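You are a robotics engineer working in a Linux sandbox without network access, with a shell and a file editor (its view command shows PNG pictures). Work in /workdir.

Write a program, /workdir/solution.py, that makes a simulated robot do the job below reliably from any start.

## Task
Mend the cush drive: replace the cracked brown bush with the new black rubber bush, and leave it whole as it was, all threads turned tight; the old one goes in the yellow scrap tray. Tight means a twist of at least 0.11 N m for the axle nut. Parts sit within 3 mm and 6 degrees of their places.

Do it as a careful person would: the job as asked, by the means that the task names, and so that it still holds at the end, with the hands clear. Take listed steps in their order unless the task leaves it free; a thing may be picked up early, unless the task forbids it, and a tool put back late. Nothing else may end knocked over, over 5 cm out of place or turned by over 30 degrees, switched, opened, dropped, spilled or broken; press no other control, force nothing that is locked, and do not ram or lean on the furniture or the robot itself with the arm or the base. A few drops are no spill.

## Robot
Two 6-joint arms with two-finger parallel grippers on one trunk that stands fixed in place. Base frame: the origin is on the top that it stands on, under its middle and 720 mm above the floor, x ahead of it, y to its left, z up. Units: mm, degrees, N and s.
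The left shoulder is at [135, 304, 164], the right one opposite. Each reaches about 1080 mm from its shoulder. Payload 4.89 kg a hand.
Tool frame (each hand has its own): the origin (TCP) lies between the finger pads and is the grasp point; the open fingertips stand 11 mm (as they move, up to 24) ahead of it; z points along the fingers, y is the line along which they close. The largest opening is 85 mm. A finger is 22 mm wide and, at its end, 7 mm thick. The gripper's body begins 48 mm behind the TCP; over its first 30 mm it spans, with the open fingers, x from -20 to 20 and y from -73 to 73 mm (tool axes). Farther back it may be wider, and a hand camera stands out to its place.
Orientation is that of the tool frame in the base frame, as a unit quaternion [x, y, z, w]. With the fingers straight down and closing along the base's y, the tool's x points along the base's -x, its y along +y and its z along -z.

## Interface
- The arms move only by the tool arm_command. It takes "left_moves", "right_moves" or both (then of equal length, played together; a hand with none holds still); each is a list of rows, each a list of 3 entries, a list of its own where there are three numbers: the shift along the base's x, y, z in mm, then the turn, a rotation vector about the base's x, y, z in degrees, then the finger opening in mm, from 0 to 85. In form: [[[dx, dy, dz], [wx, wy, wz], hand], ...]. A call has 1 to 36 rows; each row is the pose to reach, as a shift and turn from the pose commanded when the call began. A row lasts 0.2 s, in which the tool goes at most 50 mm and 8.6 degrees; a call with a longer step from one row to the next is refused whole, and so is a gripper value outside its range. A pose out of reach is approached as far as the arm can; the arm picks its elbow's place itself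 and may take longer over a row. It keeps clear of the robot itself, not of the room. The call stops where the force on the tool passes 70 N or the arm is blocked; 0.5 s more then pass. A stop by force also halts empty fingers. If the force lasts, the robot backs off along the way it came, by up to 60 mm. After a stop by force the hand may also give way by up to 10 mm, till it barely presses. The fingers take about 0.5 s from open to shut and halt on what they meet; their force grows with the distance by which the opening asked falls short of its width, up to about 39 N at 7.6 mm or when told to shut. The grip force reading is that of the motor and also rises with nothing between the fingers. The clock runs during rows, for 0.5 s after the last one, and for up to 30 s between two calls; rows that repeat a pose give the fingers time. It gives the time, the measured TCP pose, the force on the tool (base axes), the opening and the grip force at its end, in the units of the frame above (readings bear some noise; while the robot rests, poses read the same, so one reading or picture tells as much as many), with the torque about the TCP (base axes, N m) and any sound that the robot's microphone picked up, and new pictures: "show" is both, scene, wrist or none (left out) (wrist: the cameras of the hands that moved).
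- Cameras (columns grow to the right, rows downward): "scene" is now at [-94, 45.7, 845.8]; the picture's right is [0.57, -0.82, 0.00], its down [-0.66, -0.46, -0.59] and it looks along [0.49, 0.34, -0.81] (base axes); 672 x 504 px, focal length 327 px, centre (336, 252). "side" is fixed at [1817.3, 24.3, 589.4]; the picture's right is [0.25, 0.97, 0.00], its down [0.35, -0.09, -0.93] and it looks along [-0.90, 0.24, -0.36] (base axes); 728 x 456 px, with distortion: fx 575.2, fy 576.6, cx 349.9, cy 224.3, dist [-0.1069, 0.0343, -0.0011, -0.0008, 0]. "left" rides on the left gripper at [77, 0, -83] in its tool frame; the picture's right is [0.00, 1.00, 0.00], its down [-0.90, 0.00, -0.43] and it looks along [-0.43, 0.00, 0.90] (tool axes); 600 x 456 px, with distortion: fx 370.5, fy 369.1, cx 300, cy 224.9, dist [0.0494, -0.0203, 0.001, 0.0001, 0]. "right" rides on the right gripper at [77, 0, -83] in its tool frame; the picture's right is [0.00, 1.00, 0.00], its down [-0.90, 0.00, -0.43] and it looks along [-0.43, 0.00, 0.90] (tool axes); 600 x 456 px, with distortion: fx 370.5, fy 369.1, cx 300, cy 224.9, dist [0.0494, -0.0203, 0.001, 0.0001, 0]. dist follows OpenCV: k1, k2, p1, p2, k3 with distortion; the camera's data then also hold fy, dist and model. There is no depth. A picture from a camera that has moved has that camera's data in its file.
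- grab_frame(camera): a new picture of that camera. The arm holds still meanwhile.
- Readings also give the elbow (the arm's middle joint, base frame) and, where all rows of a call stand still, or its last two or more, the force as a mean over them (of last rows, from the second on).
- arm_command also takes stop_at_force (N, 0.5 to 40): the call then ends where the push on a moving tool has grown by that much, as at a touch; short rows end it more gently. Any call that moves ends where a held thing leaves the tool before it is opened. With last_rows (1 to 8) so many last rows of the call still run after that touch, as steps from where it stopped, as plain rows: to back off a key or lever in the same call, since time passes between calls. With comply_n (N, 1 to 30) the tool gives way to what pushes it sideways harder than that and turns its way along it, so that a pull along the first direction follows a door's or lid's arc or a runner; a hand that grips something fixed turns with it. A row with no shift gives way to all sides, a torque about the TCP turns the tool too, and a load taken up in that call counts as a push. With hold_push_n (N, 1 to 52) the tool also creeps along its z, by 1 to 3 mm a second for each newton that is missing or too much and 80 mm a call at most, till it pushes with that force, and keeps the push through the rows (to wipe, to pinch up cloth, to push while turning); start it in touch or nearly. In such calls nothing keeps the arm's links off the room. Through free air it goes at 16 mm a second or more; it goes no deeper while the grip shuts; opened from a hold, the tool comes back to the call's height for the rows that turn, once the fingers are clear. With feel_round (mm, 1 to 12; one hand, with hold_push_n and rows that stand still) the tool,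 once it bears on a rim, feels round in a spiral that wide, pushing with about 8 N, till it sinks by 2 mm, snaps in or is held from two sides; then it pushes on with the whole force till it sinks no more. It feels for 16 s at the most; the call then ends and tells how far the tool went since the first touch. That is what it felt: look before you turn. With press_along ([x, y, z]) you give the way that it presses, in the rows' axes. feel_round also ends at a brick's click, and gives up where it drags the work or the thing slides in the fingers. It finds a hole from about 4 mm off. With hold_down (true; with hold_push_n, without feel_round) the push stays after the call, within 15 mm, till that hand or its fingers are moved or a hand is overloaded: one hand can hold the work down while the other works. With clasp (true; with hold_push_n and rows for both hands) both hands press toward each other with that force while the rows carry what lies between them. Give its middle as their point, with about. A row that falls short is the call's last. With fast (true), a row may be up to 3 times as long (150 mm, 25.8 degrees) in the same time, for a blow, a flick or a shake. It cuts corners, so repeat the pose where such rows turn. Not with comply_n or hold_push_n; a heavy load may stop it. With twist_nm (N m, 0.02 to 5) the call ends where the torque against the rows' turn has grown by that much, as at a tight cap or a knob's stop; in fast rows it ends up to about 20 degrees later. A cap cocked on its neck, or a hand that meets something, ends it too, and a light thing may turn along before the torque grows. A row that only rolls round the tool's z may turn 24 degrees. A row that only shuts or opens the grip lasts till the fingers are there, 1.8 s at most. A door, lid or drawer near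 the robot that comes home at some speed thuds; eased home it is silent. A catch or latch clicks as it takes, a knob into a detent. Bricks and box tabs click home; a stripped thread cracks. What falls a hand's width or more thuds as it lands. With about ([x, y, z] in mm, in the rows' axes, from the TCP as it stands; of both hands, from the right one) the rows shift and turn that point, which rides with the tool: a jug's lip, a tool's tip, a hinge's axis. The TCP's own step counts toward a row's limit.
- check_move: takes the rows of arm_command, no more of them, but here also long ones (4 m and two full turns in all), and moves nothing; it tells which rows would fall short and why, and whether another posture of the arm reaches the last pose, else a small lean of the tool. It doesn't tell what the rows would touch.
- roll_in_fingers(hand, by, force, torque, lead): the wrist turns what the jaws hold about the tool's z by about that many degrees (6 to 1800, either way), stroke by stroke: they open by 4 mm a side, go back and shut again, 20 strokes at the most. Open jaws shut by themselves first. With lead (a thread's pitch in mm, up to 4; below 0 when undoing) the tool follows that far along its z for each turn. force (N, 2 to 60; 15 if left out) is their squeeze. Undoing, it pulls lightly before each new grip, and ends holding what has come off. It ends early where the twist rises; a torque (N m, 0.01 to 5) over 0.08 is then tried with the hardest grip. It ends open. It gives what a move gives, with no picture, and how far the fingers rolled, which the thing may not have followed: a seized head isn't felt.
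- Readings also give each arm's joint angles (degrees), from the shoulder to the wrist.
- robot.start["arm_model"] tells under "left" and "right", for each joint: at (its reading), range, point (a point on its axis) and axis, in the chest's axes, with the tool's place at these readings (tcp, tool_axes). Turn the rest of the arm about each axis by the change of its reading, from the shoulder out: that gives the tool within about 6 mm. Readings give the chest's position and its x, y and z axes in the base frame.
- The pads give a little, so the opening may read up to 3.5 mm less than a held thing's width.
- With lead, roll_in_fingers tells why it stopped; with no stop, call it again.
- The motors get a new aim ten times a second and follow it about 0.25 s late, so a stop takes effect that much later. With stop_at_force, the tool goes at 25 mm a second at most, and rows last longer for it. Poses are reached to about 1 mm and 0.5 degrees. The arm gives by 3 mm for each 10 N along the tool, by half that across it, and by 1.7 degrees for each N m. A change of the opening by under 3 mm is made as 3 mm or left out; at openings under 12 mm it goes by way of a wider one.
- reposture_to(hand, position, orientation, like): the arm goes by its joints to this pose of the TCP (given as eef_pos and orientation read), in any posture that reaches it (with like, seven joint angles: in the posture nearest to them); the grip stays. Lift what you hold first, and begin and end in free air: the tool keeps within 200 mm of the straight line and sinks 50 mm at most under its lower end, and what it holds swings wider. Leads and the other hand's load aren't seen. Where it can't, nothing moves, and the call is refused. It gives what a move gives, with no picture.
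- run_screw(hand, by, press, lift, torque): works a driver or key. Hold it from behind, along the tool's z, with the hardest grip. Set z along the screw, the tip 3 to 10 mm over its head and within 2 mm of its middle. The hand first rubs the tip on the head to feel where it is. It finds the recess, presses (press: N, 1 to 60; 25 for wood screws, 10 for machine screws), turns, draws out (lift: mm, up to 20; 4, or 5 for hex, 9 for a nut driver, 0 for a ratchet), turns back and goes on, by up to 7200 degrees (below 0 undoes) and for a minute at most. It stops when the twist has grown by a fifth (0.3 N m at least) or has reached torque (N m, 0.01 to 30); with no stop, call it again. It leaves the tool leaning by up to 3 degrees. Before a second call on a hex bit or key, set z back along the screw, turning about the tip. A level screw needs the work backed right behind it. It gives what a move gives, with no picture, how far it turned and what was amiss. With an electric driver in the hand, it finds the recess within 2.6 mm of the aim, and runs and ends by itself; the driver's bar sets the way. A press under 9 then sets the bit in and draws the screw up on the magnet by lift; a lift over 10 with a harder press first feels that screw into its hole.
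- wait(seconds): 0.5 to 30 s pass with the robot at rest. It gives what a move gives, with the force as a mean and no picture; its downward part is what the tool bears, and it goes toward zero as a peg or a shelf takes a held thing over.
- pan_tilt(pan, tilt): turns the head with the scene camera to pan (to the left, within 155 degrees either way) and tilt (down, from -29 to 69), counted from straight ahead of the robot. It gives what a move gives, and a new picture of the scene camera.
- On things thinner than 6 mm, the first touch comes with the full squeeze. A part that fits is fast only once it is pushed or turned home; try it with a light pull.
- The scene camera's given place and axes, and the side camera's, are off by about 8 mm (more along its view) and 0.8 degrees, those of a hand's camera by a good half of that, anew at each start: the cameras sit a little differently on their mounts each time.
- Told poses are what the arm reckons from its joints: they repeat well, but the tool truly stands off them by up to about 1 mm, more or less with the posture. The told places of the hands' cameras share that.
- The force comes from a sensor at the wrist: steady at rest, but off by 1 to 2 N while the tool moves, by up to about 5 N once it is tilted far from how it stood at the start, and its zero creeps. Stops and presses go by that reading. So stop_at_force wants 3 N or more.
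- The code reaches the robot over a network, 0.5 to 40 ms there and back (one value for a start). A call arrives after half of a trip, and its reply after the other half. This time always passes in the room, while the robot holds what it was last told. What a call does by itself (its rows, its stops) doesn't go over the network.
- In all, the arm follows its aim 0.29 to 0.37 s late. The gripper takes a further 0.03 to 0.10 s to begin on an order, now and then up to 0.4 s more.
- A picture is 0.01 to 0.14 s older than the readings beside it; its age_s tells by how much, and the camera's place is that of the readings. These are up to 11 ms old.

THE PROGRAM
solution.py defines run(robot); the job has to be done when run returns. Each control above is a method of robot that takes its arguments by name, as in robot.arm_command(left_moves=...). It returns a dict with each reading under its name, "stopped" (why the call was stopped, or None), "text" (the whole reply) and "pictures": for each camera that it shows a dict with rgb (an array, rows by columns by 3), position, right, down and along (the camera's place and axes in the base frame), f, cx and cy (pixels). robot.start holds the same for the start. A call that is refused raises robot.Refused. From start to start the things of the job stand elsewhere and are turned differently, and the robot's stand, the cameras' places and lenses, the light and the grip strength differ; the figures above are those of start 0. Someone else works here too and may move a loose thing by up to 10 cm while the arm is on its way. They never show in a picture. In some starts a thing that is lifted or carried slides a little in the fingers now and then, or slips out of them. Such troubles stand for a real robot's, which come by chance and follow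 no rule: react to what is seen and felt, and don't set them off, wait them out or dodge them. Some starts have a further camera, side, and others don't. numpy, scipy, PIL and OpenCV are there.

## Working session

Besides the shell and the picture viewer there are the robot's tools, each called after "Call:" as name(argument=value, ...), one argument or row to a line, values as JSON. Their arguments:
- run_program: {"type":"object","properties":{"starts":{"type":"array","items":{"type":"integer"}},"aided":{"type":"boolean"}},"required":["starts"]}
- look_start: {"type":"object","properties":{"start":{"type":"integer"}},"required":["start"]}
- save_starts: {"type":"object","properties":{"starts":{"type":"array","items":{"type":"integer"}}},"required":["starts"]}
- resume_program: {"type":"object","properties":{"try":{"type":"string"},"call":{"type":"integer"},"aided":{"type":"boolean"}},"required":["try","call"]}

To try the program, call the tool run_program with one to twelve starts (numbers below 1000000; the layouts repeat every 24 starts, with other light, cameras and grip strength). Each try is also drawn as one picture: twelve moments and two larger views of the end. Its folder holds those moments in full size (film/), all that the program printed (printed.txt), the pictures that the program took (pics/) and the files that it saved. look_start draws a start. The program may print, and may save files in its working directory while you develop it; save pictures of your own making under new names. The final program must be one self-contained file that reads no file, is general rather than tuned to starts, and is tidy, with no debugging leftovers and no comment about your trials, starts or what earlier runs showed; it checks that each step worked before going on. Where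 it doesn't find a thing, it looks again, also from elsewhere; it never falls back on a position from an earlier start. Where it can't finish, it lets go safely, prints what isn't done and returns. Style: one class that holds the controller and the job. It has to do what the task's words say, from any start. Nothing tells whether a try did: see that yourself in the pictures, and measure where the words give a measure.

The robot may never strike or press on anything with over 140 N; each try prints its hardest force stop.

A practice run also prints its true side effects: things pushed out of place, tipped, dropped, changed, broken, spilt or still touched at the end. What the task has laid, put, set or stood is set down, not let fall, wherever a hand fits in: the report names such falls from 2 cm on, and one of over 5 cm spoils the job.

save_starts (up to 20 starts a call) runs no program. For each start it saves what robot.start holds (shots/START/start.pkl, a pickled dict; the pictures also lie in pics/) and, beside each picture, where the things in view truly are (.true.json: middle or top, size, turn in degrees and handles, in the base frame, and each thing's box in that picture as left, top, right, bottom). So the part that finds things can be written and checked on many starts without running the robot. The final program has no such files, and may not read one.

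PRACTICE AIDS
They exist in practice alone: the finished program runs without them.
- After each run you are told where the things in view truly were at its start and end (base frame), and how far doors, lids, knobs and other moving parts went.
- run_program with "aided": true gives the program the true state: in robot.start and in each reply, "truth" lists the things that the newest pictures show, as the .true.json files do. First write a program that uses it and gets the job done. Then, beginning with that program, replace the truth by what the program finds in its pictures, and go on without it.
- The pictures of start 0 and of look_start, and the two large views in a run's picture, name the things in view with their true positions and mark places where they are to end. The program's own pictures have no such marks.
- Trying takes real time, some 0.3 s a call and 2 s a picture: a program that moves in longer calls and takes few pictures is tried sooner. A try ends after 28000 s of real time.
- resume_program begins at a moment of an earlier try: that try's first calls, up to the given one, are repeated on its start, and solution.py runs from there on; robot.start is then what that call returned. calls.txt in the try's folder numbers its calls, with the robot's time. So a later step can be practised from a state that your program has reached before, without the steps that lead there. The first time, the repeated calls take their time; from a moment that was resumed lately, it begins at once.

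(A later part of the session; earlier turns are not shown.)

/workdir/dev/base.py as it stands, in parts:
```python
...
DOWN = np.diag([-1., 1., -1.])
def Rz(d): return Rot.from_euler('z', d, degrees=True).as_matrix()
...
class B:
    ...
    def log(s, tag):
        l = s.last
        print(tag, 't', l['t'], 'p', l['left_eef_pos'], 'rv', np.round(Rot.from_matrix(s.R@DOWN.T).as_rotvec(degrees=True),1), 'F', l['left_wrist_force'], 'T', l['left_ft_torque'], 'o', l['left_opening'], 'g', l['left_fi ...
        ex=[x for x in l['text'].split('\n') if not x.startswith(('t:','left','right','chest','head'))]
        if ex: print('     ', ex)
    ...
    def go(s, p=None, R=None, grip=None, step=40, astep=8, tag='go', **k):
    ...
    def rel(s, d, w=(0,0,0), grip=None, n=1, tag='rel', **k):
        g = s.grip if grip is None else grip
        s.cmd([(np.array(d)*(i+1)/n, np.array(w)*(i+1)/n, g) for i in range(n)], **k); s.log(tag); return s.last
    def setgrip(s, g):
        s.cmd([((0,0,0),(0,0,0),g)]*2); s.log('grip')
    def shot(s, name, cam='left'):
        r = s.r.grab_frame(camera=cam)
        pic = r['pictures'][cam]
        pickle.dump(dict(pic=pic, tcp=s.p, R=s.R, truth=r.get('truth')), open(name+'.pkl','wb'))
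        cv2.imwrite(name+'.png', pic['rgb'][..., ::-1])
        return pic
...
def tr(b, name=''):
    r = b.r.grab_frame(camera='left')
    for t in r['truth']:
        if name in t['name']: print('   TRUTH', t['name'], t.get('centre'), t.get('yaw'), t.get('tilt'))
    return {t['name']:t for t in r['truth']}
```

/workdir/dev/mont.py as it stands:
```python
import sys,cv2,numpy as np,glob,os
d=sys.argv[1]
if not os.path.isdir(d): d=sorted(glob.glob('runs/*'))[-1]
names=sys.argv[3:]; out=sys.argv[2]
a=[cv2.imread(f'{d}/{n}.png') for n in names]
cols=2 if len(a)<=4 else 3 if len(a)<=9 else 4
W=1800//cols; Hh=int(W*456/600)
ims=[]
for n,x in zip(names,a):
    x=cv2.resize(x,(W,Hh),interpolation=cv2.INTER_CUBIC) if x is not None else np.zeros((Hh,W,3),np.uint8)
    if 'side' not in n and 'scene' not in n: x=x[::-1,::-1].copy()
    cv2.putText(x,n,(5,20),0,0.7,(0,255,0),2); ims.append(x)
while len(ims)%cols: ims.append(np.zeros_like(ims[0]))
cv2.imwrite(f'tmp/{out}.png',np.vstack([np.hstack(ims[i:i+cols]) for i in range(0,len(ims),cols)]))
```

Call:
resume_program(
  try="005_start0",
  call=89,
  aided=true,
)

```text
start 0: the program ran to its end; ended at 211 s after 74 calls; force stops 0; side effects: none; picture: runs/006_start0/film.png
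truly, at the start (base frame, mm): sprocket carrier middle [700.0, 375.0, 59.0], turned 0.0 degrees; wheel spacer middle [700.0, 375.0, 83.0], turned 0.0 degrees; thick axle washer middle [700.0, 375.0, 93.0], turned 0.0 degrees; black rubber bush middle [795.0, 260.0, 12.0], turned 150.0 degrees; axle nut middle [700.0, 375.0, 102.0], turned 0.0 degrees; cracked brown bush middle [728.0, 347.0, 44.0], turned 0.0 degrees; scrap top [920.0, 375.0, 4.0], turned 0.0 degrees
truly, at the end (base frame, mm): sprocket carrier middle [410.0, 370.0, 18.0], turned 0.0 degrees; wheel spacer middle [540.0, 440.0, 6.0], turned -1.0 degrees; thick axle washer middle [541.0, 369.0, 4.0], turned -1.0 degrees; black rubber bush middle [728.0, 403.0, 44.0], turned 0.0 degrees; black rubber bush middle [672.0, 403.0, 44.0], turned 0.0 degrees; black rubber bush middle [672.0, 347.0, 44.0], turned 0.0 degrees; black rubber bush middle [795.0, 260.0, 12.0], turned 150.0 degrees; axle nut middle [541.0, 300.0, 6.0], turned -90.0 degrees; cracked brown bush middle [728.0, 347.0, 44.0], turned 0.0 degrees; scrap top [920.0, 375.0, 4.0], turned 0.0 degrees; leaflet middle [789.0, 634.0, 133.0], turned 12.0 degrees; yellow scrap tray middle [920.0, 375.0, 15.0], turned 0.0 degrees
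[541.0, 369.0, 4.0] -1.0 0
   TRUTH black rubber bush [795.0, 260.0, 12.0] 150.0 0
   TRUTH axle nut [541.0, 300.0, 6.0] -90.0 0
   TRUTH cracked brown bush [728.0, 347.0, 44.0] 0.0 0
   TRUTH scrap None 0.0 None
   TRUTH yellow scrap tray [920.0, 375.0, 15.0] 0.0 0
   TRUTH leaflet [789.0, 634.0, 133.0] 12.0 0
w t 195.1 p [699.9, 375.3, 175.5] rv [0.1 0.1 0. ] F [0.2, -0.2, -6.3] T [0.02, -0.01, -0.03] o 44.1 g 38.6 stop None
go t 197.6 p [410.5, 370.7, 175.1] rv [-0.3  0.1  0. ] F [0.4, 0.0, -5.4] T [0.04, 0.04, 0.02] o 44.1 g 38.9 stop None
go t 198.8 p [409.7, 369.2, 57.3] rv [ 0.  -0.1  0. ] F [0.2, -0.5, -5.4] T [0.07, 0.02, -0.01] o 44.1 g 39.1 stop None
set t 201.2 p [410.0, 369.5, 49.0] rv [-0.1 -0.1  0. ] F [0.4, 0.0, -5.3] T [0.0, 0.05, 0.0] o 44.1 g 38.9 stop stopped in row 9 (left hand): the force on the tool changed by as much as was asked; the commanded pose now lies on the row's line, as far along as the tool got
      ["stopped in row 9 (left hand): the force on the tool changed by as much as was asked; the commanded pose now lies on the row's line, as far along as the tool got"]
grip t 202.4 p [410.0, 369.5, 49.1] rv [-0.1 -0.1  0. ] F [0.0, -0.3, -0.1] T [0.05, -0.01, 0.0] o 56.7 g 0.0 stop None
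   TRUTH sprocket carrier [410.0, 370.0, 18.0] 0.0 0
rel t 203.7 p [409.3, 369.1, 109.4] rv [ 0.  -0.1  0. ] F [0.4, -0.7, -0.8] T [0.11, 0.06, -0.01] o 56.7 g 0.1 stop None
go t 204.8 p [410.6, 370.3, 169.2] rv [ 0.  -0.2  0. ] F [0.0, -0.3, -0.2] T [0.05, 0.0, -0.01] o 85.3 g 0.1 stop None
view t 207.2 p [763.9, 374.6, 171.7] rv [ 0.2 25.5  0.2] F [0.4, -1.2, -0.6] T [0.17, 0.07, -0.03] o 85.3 g 0.1 stop None
view t 208.7 p [713.5, 375.6, 147.2] rv [ 0.   0.  -0.2] F [0.3, -0.2, 0.3] T [0.03, 0.03, -0.01] o 85.3 g 0.1 stop None
view t 210.4 p [629.6, 374.5, 184.5] rv [ -0.1 -35.    0. ] F [-1.0, 1.1, 0.4] T [-0.13, -0.09, -0.13] o 85.3 g 0.1 stop None
   TRUTH sprocket carrier [410.0, 370.0, 18.0] 0.0 0
   TRUTH wheel spacer [540.0, 440.0, 6.0] -1.0 0
   TRUTH thick axle washer [541.0, 369.0, 4.0] -1.0 0
   TRUTH black rubber bush [728.0, 403.0, 44.0] 0.0 0
   TRUTH black rubber bush [672.0, 403.0, 44.0] 0.0 0
   TRUTH black rubber bush [672.0, 347.0, 44.0] 0.0 0
   TRUTH black rubber bush [795.0, 260.0, 12.0] 150.0 0
   TRUTH axle nut [541.0, 300.0, 6.0] -90.0 0
   TRUTH cracked brown bush [728.0, 347.0, 44.0] 0.0 0
   TRUTH scrap None 0.0 None
   TRUTH leaflet [789.0, 634.0, 133.0] 12.0 0
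   TRUTH yellow scrap tray [920.0, 375.0, 15.0] 0.0 0
```

```bash
cd /workdir; d=$(ls -d runs/* | tail -1); echo $d; cut -c1-200 $d/printed.txt; python3 dev/mont.py x a nut_held nut_parked washer_on washer_held washer_parked spacer_on spacer_held spacer_parked carrier_on;  python3 dev/mont.py x b  carrier_held carrier_side carrier_parked top obl low
```

```text
runs/006_start0
go t 128.9 p [700.3, 374.8, 171.0] rv [0.  0.  0.3] F [-0.2, -0.1, -0.4] T [0.02, -0.03, 0.0] o 16.8 g 29.4 stop None
go t 130.6 p [539.5, 300.5, 169.9] rv [-0.2  0.1 -0.1] F [0.4, 0.0, 0.0] T [0.0, 0.05, -0.01] o 16.8 g 29.7 stop None
go t 132.0 p [540.8, 300.1, 36.9] rv [ 0.1  0.  -0.1] F [-0.2, 0.0, 0.4] T [0.02, -0.04, 0.01] o 16.8 g 29.9 stop None
set t 134.4 p [541.3, 299.8, 28.4] rv [ 0.1  0.  -0.1] F [0.1, -0.1, 0.7] T [0.01, -0.01, 0.03] o 16.8 g 29.9 stop stopped in row 9 (left hand): the force on the tool changed by as much as was asked; 
      ["stopped in row 9 (left hand): the force on the tool changed by as much as was asked; the commanded pose now lies on the row's line, as far along as the tool got"]
grip t 135.6 p [541.3, 299.8, 28.4] rv [ 0.1  0.  -0.1] F [-0.1, -0.1, 0.1] T [0.02, -0.01, 0.03] o 34.4 g 0.0 stop None
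   TRUTH axle nut [541.0, 300.0, 6.0] -90.0 0
rel t 136.9 p [540.6, 299.9, 89.0] rv [ 0.1  0.  -0.1] F [0.1, -0.6, -0.4] T [0.09, 0.02, -0.01] o 34.4 g 0.1 stop None
go t 138.2 p [540.2, 299.9, 169.2] rv [0.1 0.  0. ] F [-0.2, -0.5, -0.6] T [0.07, -0.02, -0.02] o 46.4 g 0.0 stop None
go t 139.8 p [700.2, 375.2, 170.2] rv [ 0.   0.2 -0.1] F [-0.1, 0.0, 0.2] T [0.0, -0.02, 0.0] o 46.4 g 0.1 stop None
go t 142.7 p [699.6, 374.7, 114.0] rv [0.  0.  0.3] F [-0.3, -0.1, 0.2] T [0.03, -0.04, 0.02] o 46.4 g 0.1 stop None
grip t 144.0 p [699.6, 374.7, 114.2] rv [0.1 0.  0.3] F [0.0, 0.1, 0.9] T [0.01, -0.03, 0.0] o 31.9 g 33.0 stop None
lift t 146.2 p [699.5, 375.0, 154.1] rv [0.  0.  0.3] F [-0.4, -0.2, -1.2] T [0.03, -0.06, -0.02] o 31.9 g 32.9 stop None
   TRUTH thick axle washer [700.0, 375.0, 133.0] 0.0 0
go t 147.8 p [539.6, 370.0, 153.7] rv [ 0.  -0.2  0. ] F [0.6, -0.1, -0.2] T [0.04, 0.1, 0.0] o 31.9 g 33.3 stop None
go t 149.2 p [540.4, 369.5, 33.5] rv [-0.1  0.  -0.1] F [-0.2, 0.2, 0.0] T [-0.04, -0.01, 0.01] o 31.9 g 33.1 stop None
set t 151.6 p [540.7, 369.3, 24.9] rv [-0.1  0.  -0.1] F [0.0, -0.3, 0.4] T [0.03, -0.04, 0.01] o 31.9 g 32.6 stop stopped in row 9 (left hand): the force on the tool changed by as much as was asked; 
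      ["stopped in row 9 (left hand): the force on the tool changed by as much as was asked; the commanded pose now lies on the row's line, as far along as the tool got"]
grip t 152.8 p [540.7, 369.3, 24.8] rv [-0.1  0.  -0.1] F [-0.5, -0.3, 0.0] T [0.06, -0.06, 0.02] o 45.6 g 0.1 stop None
   TRUTH thick axle washer [541.0, 369.0, 4.0] -1.0 0
rel t 154.1 p [540.4, 369.3, 85.2] rv [-0.1  0.  -0.1] F [0.1, -0.1, -0.9] T [0.02, 0.01, -0.01] o 45.6 g 0.0 stop None
go t 155.4 p [539.6, 370.3, 170.4] rv [-0.1 -0.1 -0.1] F [0.0, 0.2, -0.6] T [-0.03, 0.01, -0.02] o 37.6 g 0.1 stop None
go t 157.0 p [701.2, 375.3, 169.3] rv [-0.1  0.2 -0.1] F [0.1, 0.0, 0.0] T [0.01, 0.03, 0.0] o 37.6 g 0.0 stop None
go t 160.3 p [699.5, 374.8, 103.2] rv [0.3 0.3 0.5] F [0.0, 0.0, 0.1] T [0.0, -0.01, 0.0] o 37.6 g 0.1 stop None
grip t 161.6 p [699.4, 374.8, 103.4] rv [ 0.6 -0.1  0.5] F [-0.2, -0.1, 0.6] T [0.03, -0.03, 0.0] o 22.9 g 35.6 stop None
lift t 164.2 p [699.7, 374.6, 152.9] rv [ 0.6 -0.2  0.5] F [0.0, -0.4, -1.1] T [0.06, 0.0, 0.0] o 22.9 g 35.3 stop None
   TRUTH wheel spacer [700.0, 375.0, 133.0] 0.0 0
go t 166.8 p [540.9, 439.8, 153.5] rv [-0.3  0.2 -0.1] F [0.0, -0.1, -0.4] T [0.03, 0.0, 0.0] o 22.9 g 35.6 stop None
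go t 168.0 p [539.4, 439.9, 33.7] rv [-0.1 -0.1 -0.1] F [0.0, -0.3, 0.1] T [0.05, -0.01, 0.02] o 22.9 g 35.4 stop None
set t 170.1 p [539.5, 439.8, 26.1] rv [ 0.  -0.1 -0.1] F [0.1, -0.2, 0.5] T [0.01, 0.0, 0.03] o 22.9 g 34.8 stop stopped in row 8 (left hand): the force on the tool changed by as much as was asked; th
      ["stopped in row 8 (left hand): the force on the tool changed by as much as was asked; the commanded pose now lies on the row's line, as far along as the tool got"]
grip t 172.2 p [539.1, 441.0, 26.0] rv [-0.1 -0.1 -0.1] F [0.1, -0.2, 0.0] T [0.03, 0.0, 0.0] o 38.0 g 0.0 stop None
   TRUTH wheel spacer [540.0, 440.0, 6.0] -1.0 0
rel t 173.5 p [538.4, 440.7, 85.9] rv [ 0.  -0.1 -0.1] F [-0.4, 0.0, -0.8] T [0.02, -0.06, -0.01] o 38.0 g 0.0 stop None
go t 174.8 p [540.4, 439.3, 169.9] rv [ 0.  -0.2 -0.1] F [0.2, -0.4, -0.5] T [0.07, 0.02, -0.02] o 56.1 g 0.2 stop None
go t 176.4 p [699.8, 374.9, 170.1] rv [0.2 0.2 0. ] F [-0.2, -0.3, -0.2] T [0.03, -0.04, -0.01] o 56.1 g 0.0 stop None
go t 179.9 p [700.4, 375.5, 100.4] rv [0.1 0.1 0. ] F [0.4, -0.2, 0.0] T [0.04, 0.05, 0.01] o 56.1 g 0.1 stop None
touch t 182.8 p [700.0, 375.4, 86.2] rv [0.1 0.1 0. ] F [0.1, 0.0, 0.5] T [0.02, 0.01, 0.02] o 56.1 g 0.1 stop stopped in row 12 (left hand): the force on the tool changed by as much as was asked; the
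      ["stopped in row 12 (left hand): the force on the tool changed by as much as was asked; the commanded pose now lies on the row's line, as far along as the tool got"]
rel t 183.8 p [700.0, 375.3, 90.3] rv [0.1 0.  0. ] F [0.0, 0.2, -0.5] T [-0.03, -0.01, -0.02] o 56.1 g 0.1 stop None
grip t 185.1 p [699.9, 374.8, 90.4] rv [0.  0.1 0. ] F [-0.6, -2.4, -0.1] T [-0.02, 0.01, -0.01] o 44.1 g 38.8 stop None
lift t 186.2 p [700.1, 375.1, 92.0] rv [0.  0.1 0. ] F [0.2, -0.8, -6.4] T [0.0, 0.02, -0.01] o 44.1 g 39.4 stop None
lift t 187.2 p [700.0, 375.0, 96.6] rv [0.1 0.1 0. ] F [-0.1, 0.0, -6.1] T [-0.03, -0.04, -0.02] o 44.1 g 38.5 stop None
lift t 188.2 p [700.2, 375.0, 102.3] rv [0.1 0.1 0. ] F [0.1, -0.3, -6.3] T [-0.02, 0.02, -0.03] o 44.1 g 38.4 stop None
lift t 189.2 p [700.0, 374.9, 106.7] rv [0.1 0.  0. ] F [0.3, -0.3, -6.1] T [0.03, 0.04, 0.0] o 44.1 g 38.9 stop None
lift t 190.3 p [700.0, 374.8, 110.7] rv [0.1 0.1 0. ] F [0.2, 0.0, -6.2] T [0.01, 0.03, 0.0] o 44.1 g 38.7 stop None
lift t 193.5 p [700.0, 375.3, 175.7] rv [0.1 0.1 0. ] F [-0.1, 0.1, -6.3] T [-0.01, -0.03, -0.03] o 44.1 g 39.2 stop None
   TRUTH sprocket carrier [700.0, 376.0, 145.0] 0.0 0
   TRUTH wheel spacer [540.0, 440.0, 6.0] -1.0 0
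   TRUTH thick axle washer [541.0, 369.0, 4.0] -1.0 0
   TRUTH black rubber bush [795.0, 260.0, 12.0] 150.0 0
   TRUTH axle nut [541.0, 300.0, 6.0] -90.0 0
   TRUTH cracked brown bush [728.0, 347.0, 44.0] 0.0 0
   TRUTH scrap None 0.0 None
   TRUTH yellow scrap tray [920.0, 375.0, 15.0] 0.0 0
   TRUTH leaflet [789.0, 634.0, 133.0] 12.0 0
w t 195.1 p [699.9, 375.3, 175.5] rv [0.1 0.1 0. ] F [0.2, -0.2, -6.3] T [0.02, -0.01, -0.03] o 44.1 g 38.6 stop None
go t 197.6 p [410.5, 370.7, 175.1] rv [-0.3  0.1  0. ] F [0.4, 0.0, -5.4] T [0.04, 0.04, 0.02] o 44.1 g 38.9 stop None
go t 198.8 p [409.7, 369.2, 57.3] rv [ 0.  -0.1  0. ] F [0.2, -0.5, -5.4] T [0.07, 0.02, -0.01] o 44.1 g 39.1 stop None
set t 201.2 p [410.0, 369.5, 49.0] rv [-0.1 -0.1  0. ] F [0.4, 0.0, -5.3] T [0.0, 0.05, 0.0] o 44.1 g 38.9 stop stopped in row 9 (left hand): the force on the tool changed by as much as was asked; the
      ["stopped in row 9 (left hand): the force on the tool changed by as much as was asked; the commanded pose now lies on the row's line, as far along as the tool got"]
grip t 202.4 p [410.0, 369.5, 49.1] rv [-0.1 -0.1  0. ] F [0.0, -0.3, -0.1] T [0.05, -0.01, 0.0] o 56.7 g 0.0 stop None
   TRUTH sprocket carrier [410.0, 370.0, 18.0] 0.0 0
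rel t 203.7 p [409.3, 369.1, 109.4] rv [ 0.  -0.1  0. ] F [0.4, -0.7, -0.8] T [0.11, 0.06, -0.01] o 56.7 g 0.1 stop None
go t 204.8 p [410.6, 370.3, 169.2] rv [ 0.  -0.2  0. ] F [0.0, -0.3, -0.2] T [0.05, 0.0, -0.01] o 85.3 g 0.1 stop None
view t 207.2 p [763.9, 374.6, 171.7] rv [ 0.2 25.5  0.2] F [0.4, -1.2, -0.6] T [0.17, 0.07, -0.03] o 85.3 g 0.1 stop None
view t 208.7 p [713.5, 375.6, 147.2] rv [ 0.   0.  -0.2] F [0.3, -0.2, 0.3] T [0.03, 0.03, -0.01] o 85.3 g 0.1 stop None
view t 210.4 p [629.6, 374.5, 184.5] rv [ -0.1 -35.    0. ] F [-1.0, 1.1, 0.4] T [-0.13, -0.09, -0.13] o 85.3 g 0.1 stop None
   TRUTH sprocket carrier [410.0, 370.0, 18.0] 0.0 0
   TRUTH wheel spacer [540.0, 440.0, 6.0] -1.0 0
   TRUTH thick axle washer [541.0, 369.0, 4.0] -1.0 0
   TRUTH black rubber bush [728.0, 403.0, 44.0] 0.0 0
   TRUTH black rubber bush [672.0, 403.0, 44.0] 0.0 0
   TRUTH black rubber bush [672.0, 347.0, 44.0] 0.0 0
   TRUTH black rubber bush [795.0, 260.0, 12.0] 150.0 0
   TRUTH axle nut [541.0, 300.0, 6.0] -90.0 0
   TRUTH cracked brown bush [728.0, 347.0, 44.0] 0.0 0
   TRUTH scrap None 0.0 None
   TRUTH leaflet [789.0, 634.0, 133.0] 12.0 0
   TRUTH yellow scrap tray [920.0, 375.0, 15.0] 0.0 0
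```

View /workdir/tmp/a.png

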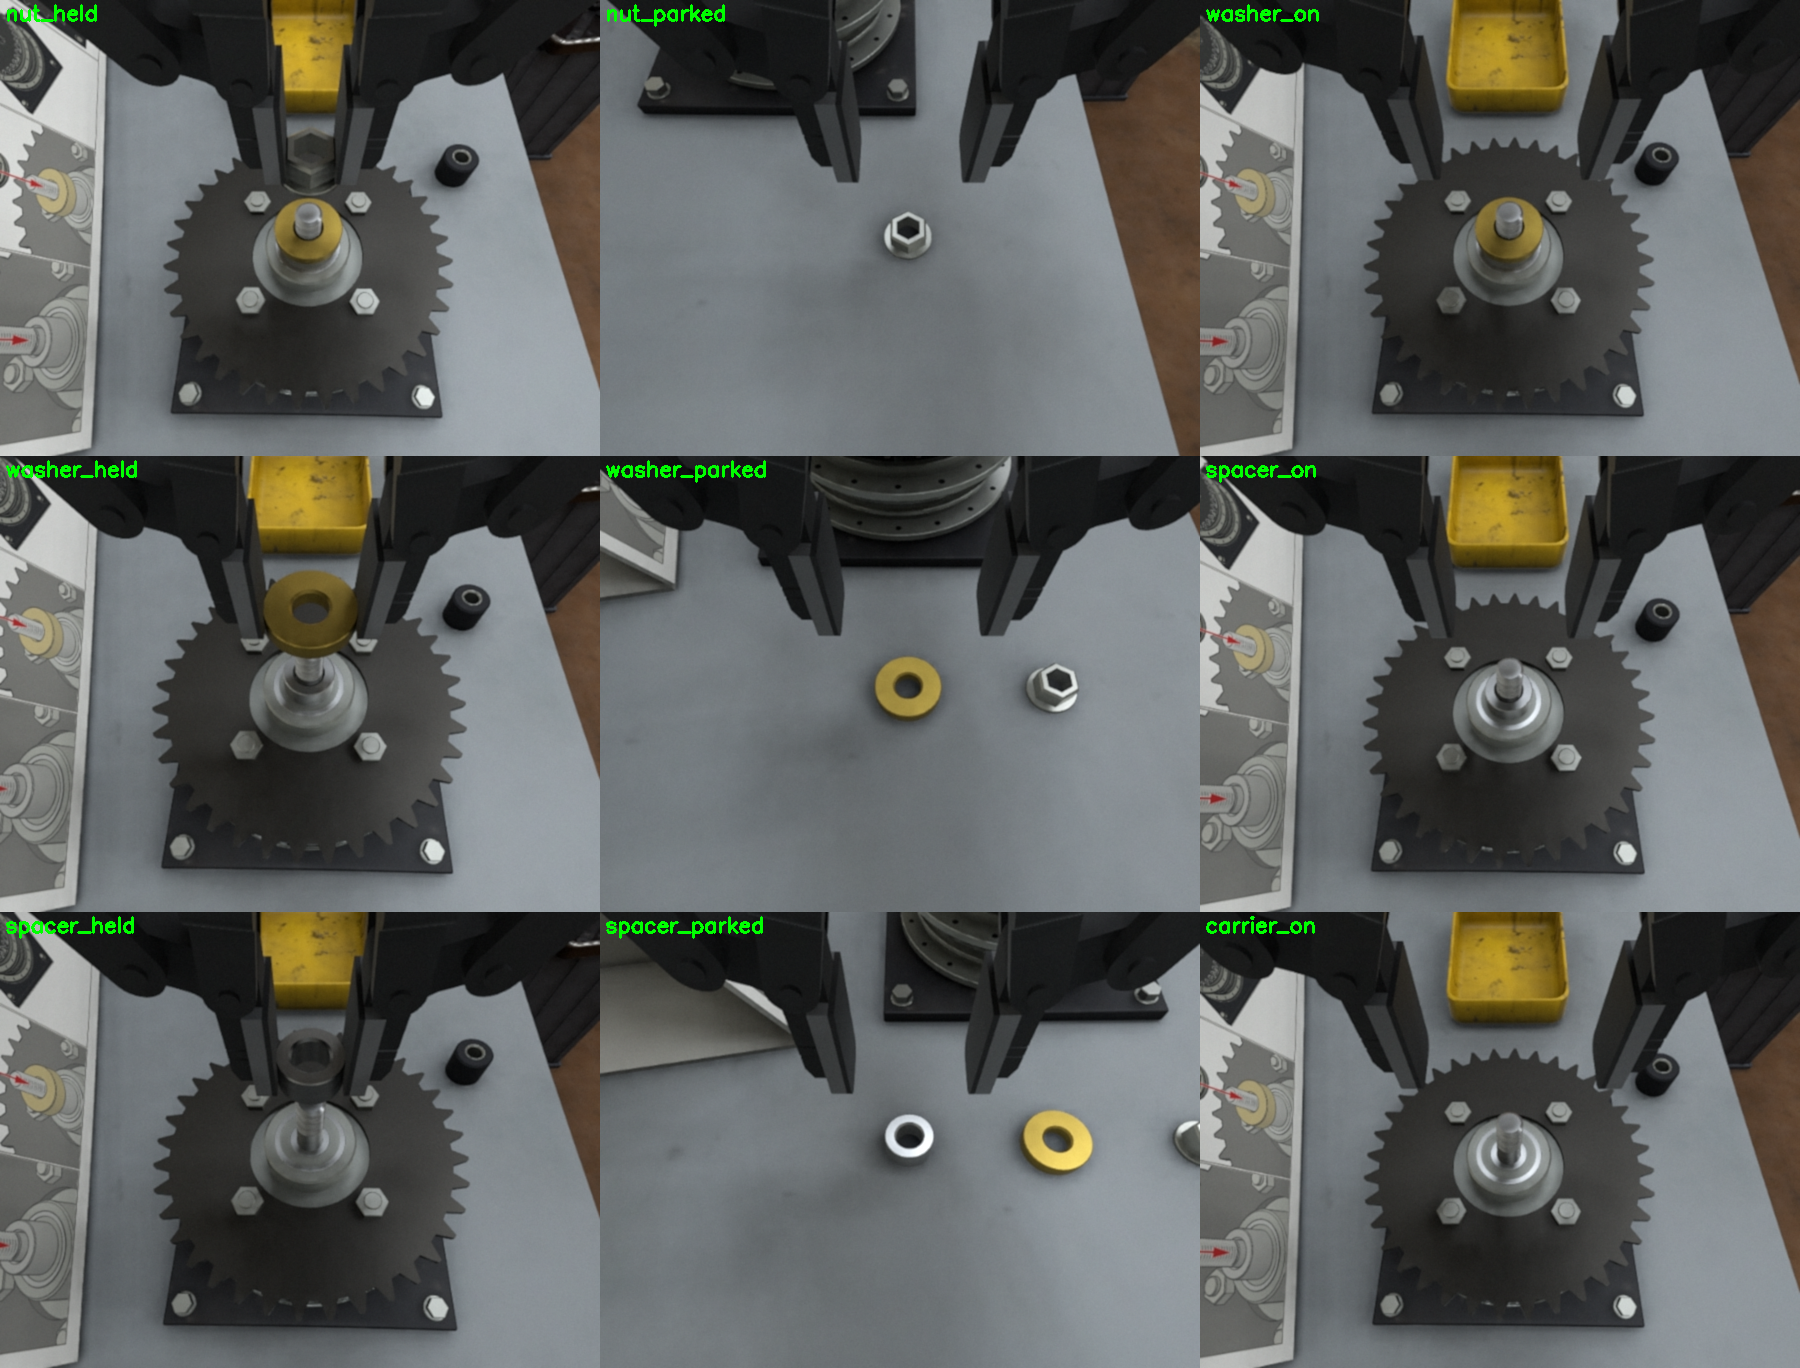

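View /workdir/tmp/b.png

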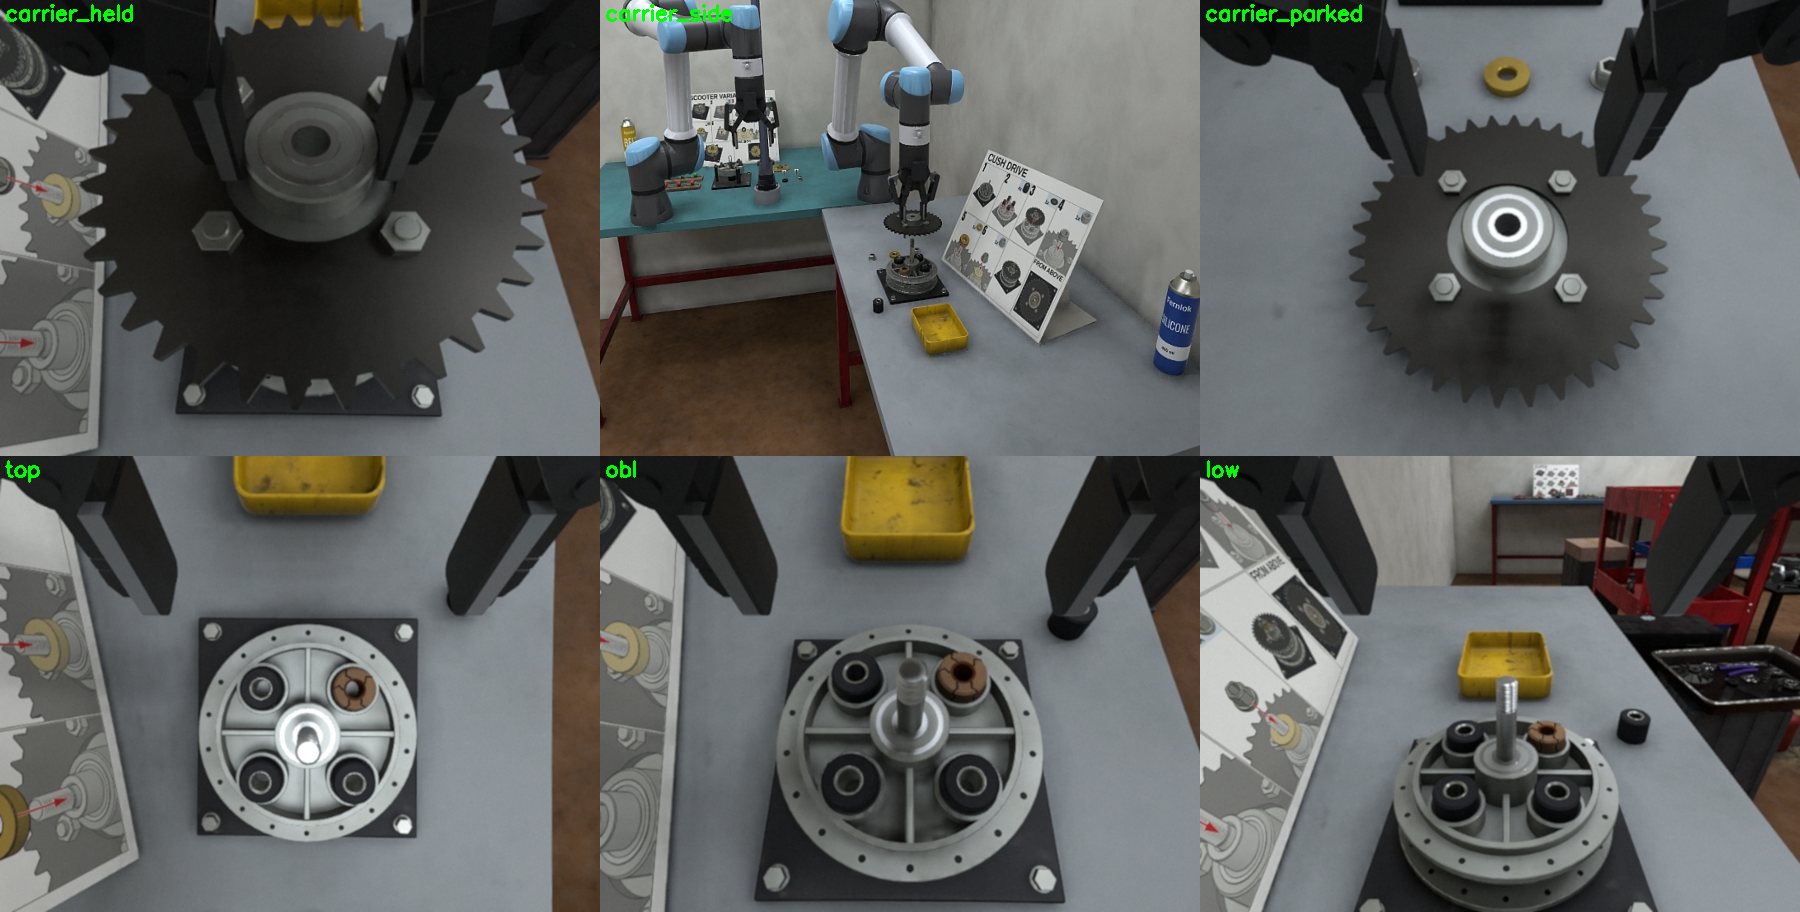

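```bash
cd /workdir; tail -3 runs/006_start0/calls.txt; sed -i "s/ex=\[x for x in l\['text'\].split('\\\\n') if not x.startswith((/ex=[x for x in l['text'].split('\\\\n') if not x.startswith(('stopped',/; s/'stop', l\['stopped'\])/'stop', (l['stopped'] or '')[:60])/" dev/base.py; grep -n "ex=" dev/base.py; cat > dev/e5.py <<'EOF'
def run(robot):
    b = B(robot); b.grip=85
    R=Rz(-45)@DOWN
    b.go([728.3,346.7,170], R, grip=40)
    b.shot('old0')
    b.go([728.3,346.7,85], R, stop_at_force=6)
    b.shot('old1')
    b.rel([0,0,-25], n=16, stop_at_force=4, tag='touch')
    b.go([728.3,346.7,71.5], R)
    b.setgrip(15)
    b.shot('old2')
    for i in range(8):
        b.rel([0,0,3], n=2, tag='lift'); 
    tr(b,'brown')
    b.rel([0,0,70], n=7, tag='lift')
    b.shot('old3')
    b.go([920,375,160], DOWN)
    b.go([920,375,55], DOWN)
    b.rel([0,0,-20], n=14, stop_at_force=4, tag='set')
    b.setgrip(38)
    b.rel([0,0,100], n=4); b.shot('old4'); tr(b,'brown')
    b.go([795,260,140], DOWN, grip=42)
    b.go([795,260,39.5], DOWN)
    b.setgrip(15)
    b.go([795,260,150], DOWN)
    b.go([728.3,346.7,150], R)
    b.shot('new0')
    b.go([728.3,346.7,92], R)
    b.shot('new1')
    for i in range(14):
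        b.rel([0,0,-2], n=2, tag='ins')
        if b.last['left_wrist_force'][2]>25: break
    tr(b,'black')
    b.shot('new2')
    b.setgrip(40)
    b.rel([0,0,60], n=4); b.shot('new3'); tr(b,'black')
EOF
cat dev/base.py dev/e5.py > solution.py
```

```text
161 210.4 s arm_command
162 210.4 s grab_frame
163 210.5 s grab_frame
17:        ex=[x for x in l['text'].split('\n') if not x.startswith(('stopped','t:','left','right','chest','head'))]
```

Call:
resume_program(
  try="006_start0",
  call=163,
  aided=true,
)

```text
start 0: the program ran to its end; ended at 270 s after 54 calls; force stops 0; side effects: none; picture: runs/007_start0/film.png
truly, at the start (base frame, mm): sprocket carrier middle [700.0, 375.0, 59.0], turned 0.0 degrees; wheel spacer middle [700.0, 375.0, 83.0], turned 0.0 degrees; thick axle washer middle [700.0, 375.0, 93.0], turned 0.0 degrees; black rubber bush middle [795.0, 260.0, 12.0], turned 150.0 degrees; axle nut middle [700.0, 375.0, 102.0], turned 0.0 degrees; cracked brown bush middle [728.0, 347.0, 44.0], turned 0.0 degrees; scrap top [920.0, 375.0, 4.0], turned 0.0 degrees
truly, at the end (base frame, mm): sprocket carrier middle [410.0, 370.0, 18.0], turned 0.0 degrees; wheel spacer middle [540.0, 440.0, 6.0], turned -1.0 degrees; thick axle washer middle [541.0, 369.0, 4.0], turned -1.0 degrees; black rubber bush middle [728.0, 403.0, 44.0], turned 0.0 degrees; black rubber bush middle [672.0, 403.0, 44.0], turned 0.0 degrees; black rubber bush middle [672.0, 347.0, 44.0], turned 0.0 degrees; black rubber bush middle [728.0, 347.0, 44.0], turned 106.0 degrees; axle nut middle [541.0, 300.0, 6.0], turned -90.0 degrees; cracked brown bush middle [920.0, 375.0, 16.0], turned 45.0 degrees; scrap top [920.0, 375.0, 4.0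], turned 0.0 degrees; yellow scrap tray middle [920.0, 375.0, 15.0], turned 0.0 degrees; leaflet middle [789.0, 634.0, 133.0], turned 12.0 degrees
0.05, 0.0] o 25.6 g 38.1 stop 
go t 251.8 p [728.3, 345.9, 91.6] rv [  0.5  -0.1 -44.8] F [0.1, -0.3, -0.1] T [0.03, 0.0, 0.01] o 25.6 g 37.3 stop 
ins t 252.9 p [728.1, 345.7, 89.5] rv [  0.4   0.  -44.8] F [0.3, -0.4, 0.0] T [0.05, 0.04, 0.0] o 25.6 g 37.4 stop 
ins t 253.9 p [727.5, 346.6, 87.2] rv [  0.4   0.  -44.8] F [0.3, -0.2, 0.1] T [0.04, 0.04, 0.0] o 25.6 g 37.5 stop 
ins t 255.0 p [728.1, 345.7, 86.4] rv [  0.4   0.  -44.8] F [0.3, -0.5, -0.2] T [0.08, 0.04, 0.01] o 25.6 g 37.0 stop 
ins t 256.0 p [727.7, 346.4, 84.3] rv [  0.4   0.  -44.8] F [0.2, -0.2, 0.0] T [0.02, 0.02, 0.01] o 25.6 g 37.3 stop 
ins t 257.0 p [728.2, 346.4, 83.6] rv [  0.5  -0.1 -44.8] F [0.0, -1.1, 3.1] T [0.04, 0.0, 0.0] o 25.6 g 37.4 stop 
ins t 258.1 p [728.0, 346.1, 80.0] rv [  0.4   0.  -44.8] F [0.2, -0.1, 0.0] T [0.01, 0.03, 0.0] o 25.6 g 37.2 stop 
ins t 259.1 p [728.0, 346.0, 77.8] rv [  0.4   0.  -44.8] F [-0.1, -0.1, 0.0] T [0.01, 0.0, 0.02] o 25.6 g 37.0 stop 
ins t 260.1 p [728.0, 346.2, 75.8] rv [  0.4   0.  -44.8] F [0.0, -0.4, -0.1] T [0.06, 0.0, 0.01] o 25.6 g 37.8 stop 
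ins t 261.1 p [728.1, 346.1, 73.5] rv [  0.4   0.  -44.8] F [0.1, -0.7, -0.1] T [0.11, -0.01, 0.0] o 25.6 g 37.2 stop 
ins t 262.2 p [728.2, 346.1, 73.2] rv [  0.4   0.  -44.8] F [0.2, -0.5, 2.8] T [0.06, 0.07, 0.01] o 25.6 g 37.4 stop 
ins t 263.2 p [728.3, 346.1, 73.1] rv [  0.4   0.  -44.8] F [-1.2, -0.3, 7.0] T [0.04, 0.06, 0.01] o 25.6 g 37.4 stop 
ins t 264.2 p [728.4, 346.1, 73.0] rv [  0.4   0.  -44.8] F [-2.7, -0.5, 11.4] T [0.06, 0.12, 0.02] o 25.6 g 37.6 stop 
ins t 265.3 p [728.4, 346.0, 71.9] rv [  0.4   0.1 -44.8] F [-3.9, -0.2, 14.0] T [0.01, 0.16, 0.01] o 25.6 g 37.6 stop 
      ['heard: snap']
ins t 266.3 p [728.4, 346.0, 71.9] rv [  0.5   0.  -44.8] F [-4.9, -0.5, 18.2] T [0.03, 0.21, 0.02] o 25.6 g 37.6 stop 
   TRUTH black rubber bush [728.0, 403.0, 44.0] 0.0 0
   TRUTH black rubber bush [672.0, 403.0, 44.0] 0.0 0
   TRUTH black rubber bush [672.0, 347.0, 44.0] 0.0 0
   TRUTH black rubber bush [728.0, 347.0, 44.0] 105.0 0
grip t 268.5 p [728.4, 346.0, 71.9] rv [  0.5   0.  -44.8] F [0.2, -0.4, 0.1] T [0.06, 0.03, 0.02] o 40.3 g 0.0 stop 
rel t 269.9 p [728.3, 345.9, 123.8] rv [  0.5   0.  -44.8] F [0.3, -0.3, -0.4] T [0.04, 0.03, -0.02] o 40.3 g 0.0 stop 
   TRUTH black rubber bush [728.0, 403.0, 44.0] 0.0 0
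   TRUTH black rubber bush [672.0, 403.0, 44.0] 0.0 0
   TRUTH black rubber bush [672.0, 347.0, 44.0] 0.0 0
   TRUTH black rubber bush [728.0, 347.0, 44.0] 106.0 0
```

```bash
cd /workdir; d=$(ls -d runs/* | tail -1); echo $d; cut -c1-200 $d/printed.txt; tail -1 $d/calls.txt; python3 dev/mont.py x a old0 old1 old2 old3 old4 new0 new1 new2 new3
```

```text
runs/007_start0
go t 212.7 p [728.9, 346.5, 170.0] rv [  0.    0.4 -45. ] F [-0.1, 0.0, 0.1] T [0.0, -0.03, 0.0] o 40.7 g 0.1 stop 
go t 216.8 p [728.4, 347.1, 85.1] rv [ -0.1  -0.1 -45. ] F [-0.3, -0.1, -0.2] T [0.02, -0.06, 0.01] o 40.7 g 0.0 stop 
touch t 220.1 p [728.7, 347.3, 68.4] rv [ -0.1  -0.1 -45. ] F [0.1, -0.2, 0.4] T [0.02, 0.0, 0.01] o 40.7 g 0.0 stop stopped in row 13 (left hand): the force on the tool changed
go t 220.9 p [727.8, 346.5, 71.6] rv [ -0.1  -0.1 -45. ] F [-0.3, 0.0, -0.5] T [0.02, -0.06, -0.01] o 40.7 g 0.1 stop 
grip t 222.1 p [728.0, 346.5, 71.8] rv [  0.5   0.  -45. ] F [0.9, 0.4, 0.0] T [-0.02, 0.0, 0.0] o 26.0 g 38.8 stop 
lift t 223.2 p [728.0, 346.5, 71.8] rv [  0.5   0.  -45. ] F [1.4, 0.4, -8.3] T [-0.03, -0.08, 0.0] o 26.0 g 38.4 stop 
lift t 225.1 p [728.1, 346.5, 76.9] rv [  0.6   0.  -45. ] F [0.2, -0.1, -0.5] T [0.02, 0.01, -0.01] o 26.0 g 39.2 stop 
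      ['heard: pop']
lift t 226.1 p [728.0, 346.6, 79.8] rv [  0.6   0.  -45. ] F [0.2, 0.1, -0.4] T [-0.01, 0.01, -0.01] o 26.0 g 38.5 stop 
lift t 227.1 p [727.9, 346.4, 82.5] rv [  0.6   0.  -45. ] F [-0.2, 0.3, -0.7] T [-0.03, -0.02, -0.02] o 26.0 g 38.6 stop 
lift t 228.3 p [728.1, 346.3, 85.0] rv [  0.6   0.  -45. ] F [0.1, 0.0, -0.7] T [0.02, 0.0, 0.0] o 26.0 g 38.8 stop 
lift t 229.3 p [728.0, 346.5, 88.0] rv [  0.6   0.  -45. ] F [0.2, -0.3, -1.0] T [0.04, 0.01, -0.02] o 26.0 g 38.8 stop 
lift t 230.4 p [728.0, 346.4, 91.2] rv [  0.6   0.  -45. ] F [0.2, -0.5, -1.0] T [0.09, 0.01, -0.02] o 26.0 g 38.7 stop 
lift t 231.5 p [727.5, 347.0, 94.7] rv [  0.5  -0.1 -45. ] F [0.2, -0.5, -1.0] T [0.09, 0.0, -0.03] o 26.0 g 38.8 stop 
   TRUTH cracked brown bush [728.0, 347.0, 67.0] 0.0 0
lift t 233.8 p [727.1, 346.6, 164.4] rv [  0.6   0.  -45. ] F [0.1, 0.0, -0.9] T [0.0, 0.01, -0.02] o 26.0 g 38.9 stop 
go t 235.8 p [920.6, 375.4, 159.7] rv [-0.6 -0.3  0.1] F [0.7, -0.3, -0.8] T [0.04, 0.06, 0.0] o 26.0 g 38.9 stop 
go t 237.8 p [919.7, 374.6, 56.8] rv [0.1 0.  0.1] F [0.2, -0.1, -0.1] T [0.02, 0.0, 0.0] o 26.0 g 38.3 stop 
set t 240.8 p [919.6, 374.6, 43.6] rv [0.1 0.  0.1] F [0.2, -0.7, 0.6] T [0.09, 0.01, 0.0] o 26.0 g 39.1 stop stopped in row 12 (left hand): the force on the tool changed
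grip t 242.1 p [919.6, 374.6, 43.6] rv [0.1 0.  0.1] F [0.7, -0.2, 0.2] T [0.02, 0.09, 0.0] o 37.6 g 0.1 stop 
rel t 243.5 p [920.2, 374.7, 143.6] rv [0.1 0.  0.1] F [0.5, -0.1, -0.6] T [0.01, 0.07, 0.0] o 37.6 g 0.0 stop 
   TRUTH cracked brown bush [920.0, 375.0, 16.0] 45.0 0
go t 245.2 p [794.6, 260.0, 139.9] rv [ 0.2 -0.2  0.1] F [0.7, -0.1, 0.0] T [0.02, 0.1, 0.0] o 41.6 g 0.1 stop 
go t 246.5 p [795.5, 259.6, 40.1] rv [0.1 0.2 0.1] F [0.0, 0.2, 0.0] T [-0.03, 0.0, 0.01] o 41.6 g 0.1 stop 
grip t 247.7 p [795.4, 259.8, 40.0] rv [0.1 0.2 0.1] F [-0.2, 0.2, 0.5] T [0.0, -0.01, -0.01] o 25.6 g 37.4 stop 
go t 248.9 p [794.9, 259.6, 149.7] rv [-0.2  0.3 -0.3] F [0.2, -0.3, -0.8] T [0.03, 0.02, -0.02] o 25.6 g 37.5 stop 
go t 250.8 p [728.4, 347.4, 149.9] rv [ -0.4  -0.2 -44.9] F [0.4, -0.6, -0.1] T [0.09, 0.05, 0.0] o 25.6 g 38.1 stop 
go t 251.8 p [728.3, 345.9, 91.6] rv [  0.5  -0.1 -44.8] F [0.1, -0.3, -0.1] T [0.03, 0.0, 0.01] o 25.6 g 37.3 stop 
ins t 252.9 p [728.1, 345.7, 89.5] rv [  0.4   0.  -44.8] F [0.3, -0.4, 0.0] T [0.05, 0.04, 0.0] o 25.6 g 37.4 stop 
ins t 253.9 p [727.5, 346.6, 87.2] rv [  0.4   0.  -44.8] F [0.3, -0.2, 0.1] T [0.04, 0.04, 0.0] o 25.6 g 37.5 stop 
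ins t 255.0 p [728.1, 345.7, 86.4] rv [  0.4   0.  -44.8] F [0.3, -0.5, -0.2] T [0.08, 0.04, 0.01] o 25.6 g 37.0 stop 
ins t 256.0 p [727.7, 346.4, 84.3] rv [  0.4   0.  -44.8] F [0.2, -0.2, 0.0] T [0.02, 0.02, 0.01] o 25.6 g 37.3 stop 
ins t 257.0 p [728.2, 346.4, 83.6] rv [  0.5  -0.1 -44.8] F [0.0, -1.1, 3.1] T [0.04, 0.0, 0.0] o 25.6 g 37.4 stop 
ins t 258.1 p [728.0, 346.1, 80.0] rv [  0.4   0.  -44.8] F [0.2, -0.1, 0.0] T [0.01, 0.03, 0.0] o 25.6 g 37.2 stop 
ins t 259.1 p [728.0, 346.0, 77.8] rv [  0.4   0.  -44.8] F [-0.1, -0.1, 0.0] T [0.01, 0.0, 0.02] o 25.6 g 37.0 stop 
ins t 260.1 p [728.0, 346.2, 75.8] rv [  0.4   0.  -44.8] F [0.0, -0.4, -0.1] T [0.06, 0.0, 0.01] o 25.6 g 37.8 stop 
ins t 261.1 p [728.1, 346.1, 73.5] rv [  0.4   0.  -44.8] F [0.1, -0.7, -0.1] T [0.11, -0.01, 0.0] o 25.6 g 37.2 stop 
ins t 262.2 p [728.2, 346.1, 73.2] rv [  0.4   0.  -44.8] F [0.2, -0.5, 2.8] T [0.06, 0.07, 0.01] o 25.6 g 37.4 stop 
ins t 263.2 p [728.3, 346.1, 73.1] rv [  0.4   0.  -44.8] F [-1.2, -0.3, 7.0] T [0.04, 0.06, 0.01] o 25.6 g 37.4 stop 
ins t 264.2 p [728.4, 346.1, 73.0] rv [  0.4   0.  -44.8] F [-2.7, -0.5, 11.4] T [0.06, 0.12, 0.02] o 25.6 g 37.6 stop 
ins t 265.3 p [728.4, 346.0, 71.9] rv [  0.4   0.1 -44.8] F [-3.9, -0.2, 14.0] T [0.01, 0.16, 0.01] o 25.6 g 37.6 stop 
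      ['heard: snap']
ins t 266.3 p [728.4, 346.0, 71.9] rv [  0.5   0.  -44.8] F [-4.9, -0.5, 18.2] T [0.03, 0.21, 0.02] o 25.6 g 37.6 stop 
   TRUTH black rubber bush [728.0, 403.0, 44.0] 0.0 0
   TRUTH black rubber bush [672.0, 403.0, 44.0] 0.0 0
   TRUTH black rubber bush [672.0, 347.0, 44.0] 0.0 0
   TRUTH black rubber bush [728.0, 347.0, 44.0] 105.0 0
grip t 268.5 p [728.4, 346.0, 71.9] rv [  0.5   0.  -44.8] F [0.2, -0.4, 0.1] T [0.06, 0.03, 0.02] o 40.3 g 0.0 stop 
rel t 269.9 p [728.3, 345.9, 123.8] rv [  0.5   0.  -44.8] F [0.3, -0.3, -0.4] T [0.04, 0.03, -0.02] o 40.3 g 0.0 stop 
   TRUTH black rubber bush [728.0, 403.0, 44.0] 0.0 0
   TRUTH black rubber bush [672.0, 403.0, 44.0] 0.0 0
   TRUTH black rubber bush [672.0, 347.0, 44.0] 0.0 0
   TRUTH black rubber bush [728.0, 347.0, 44.0] 106.0 0
217 270.0 s grab_frame
```

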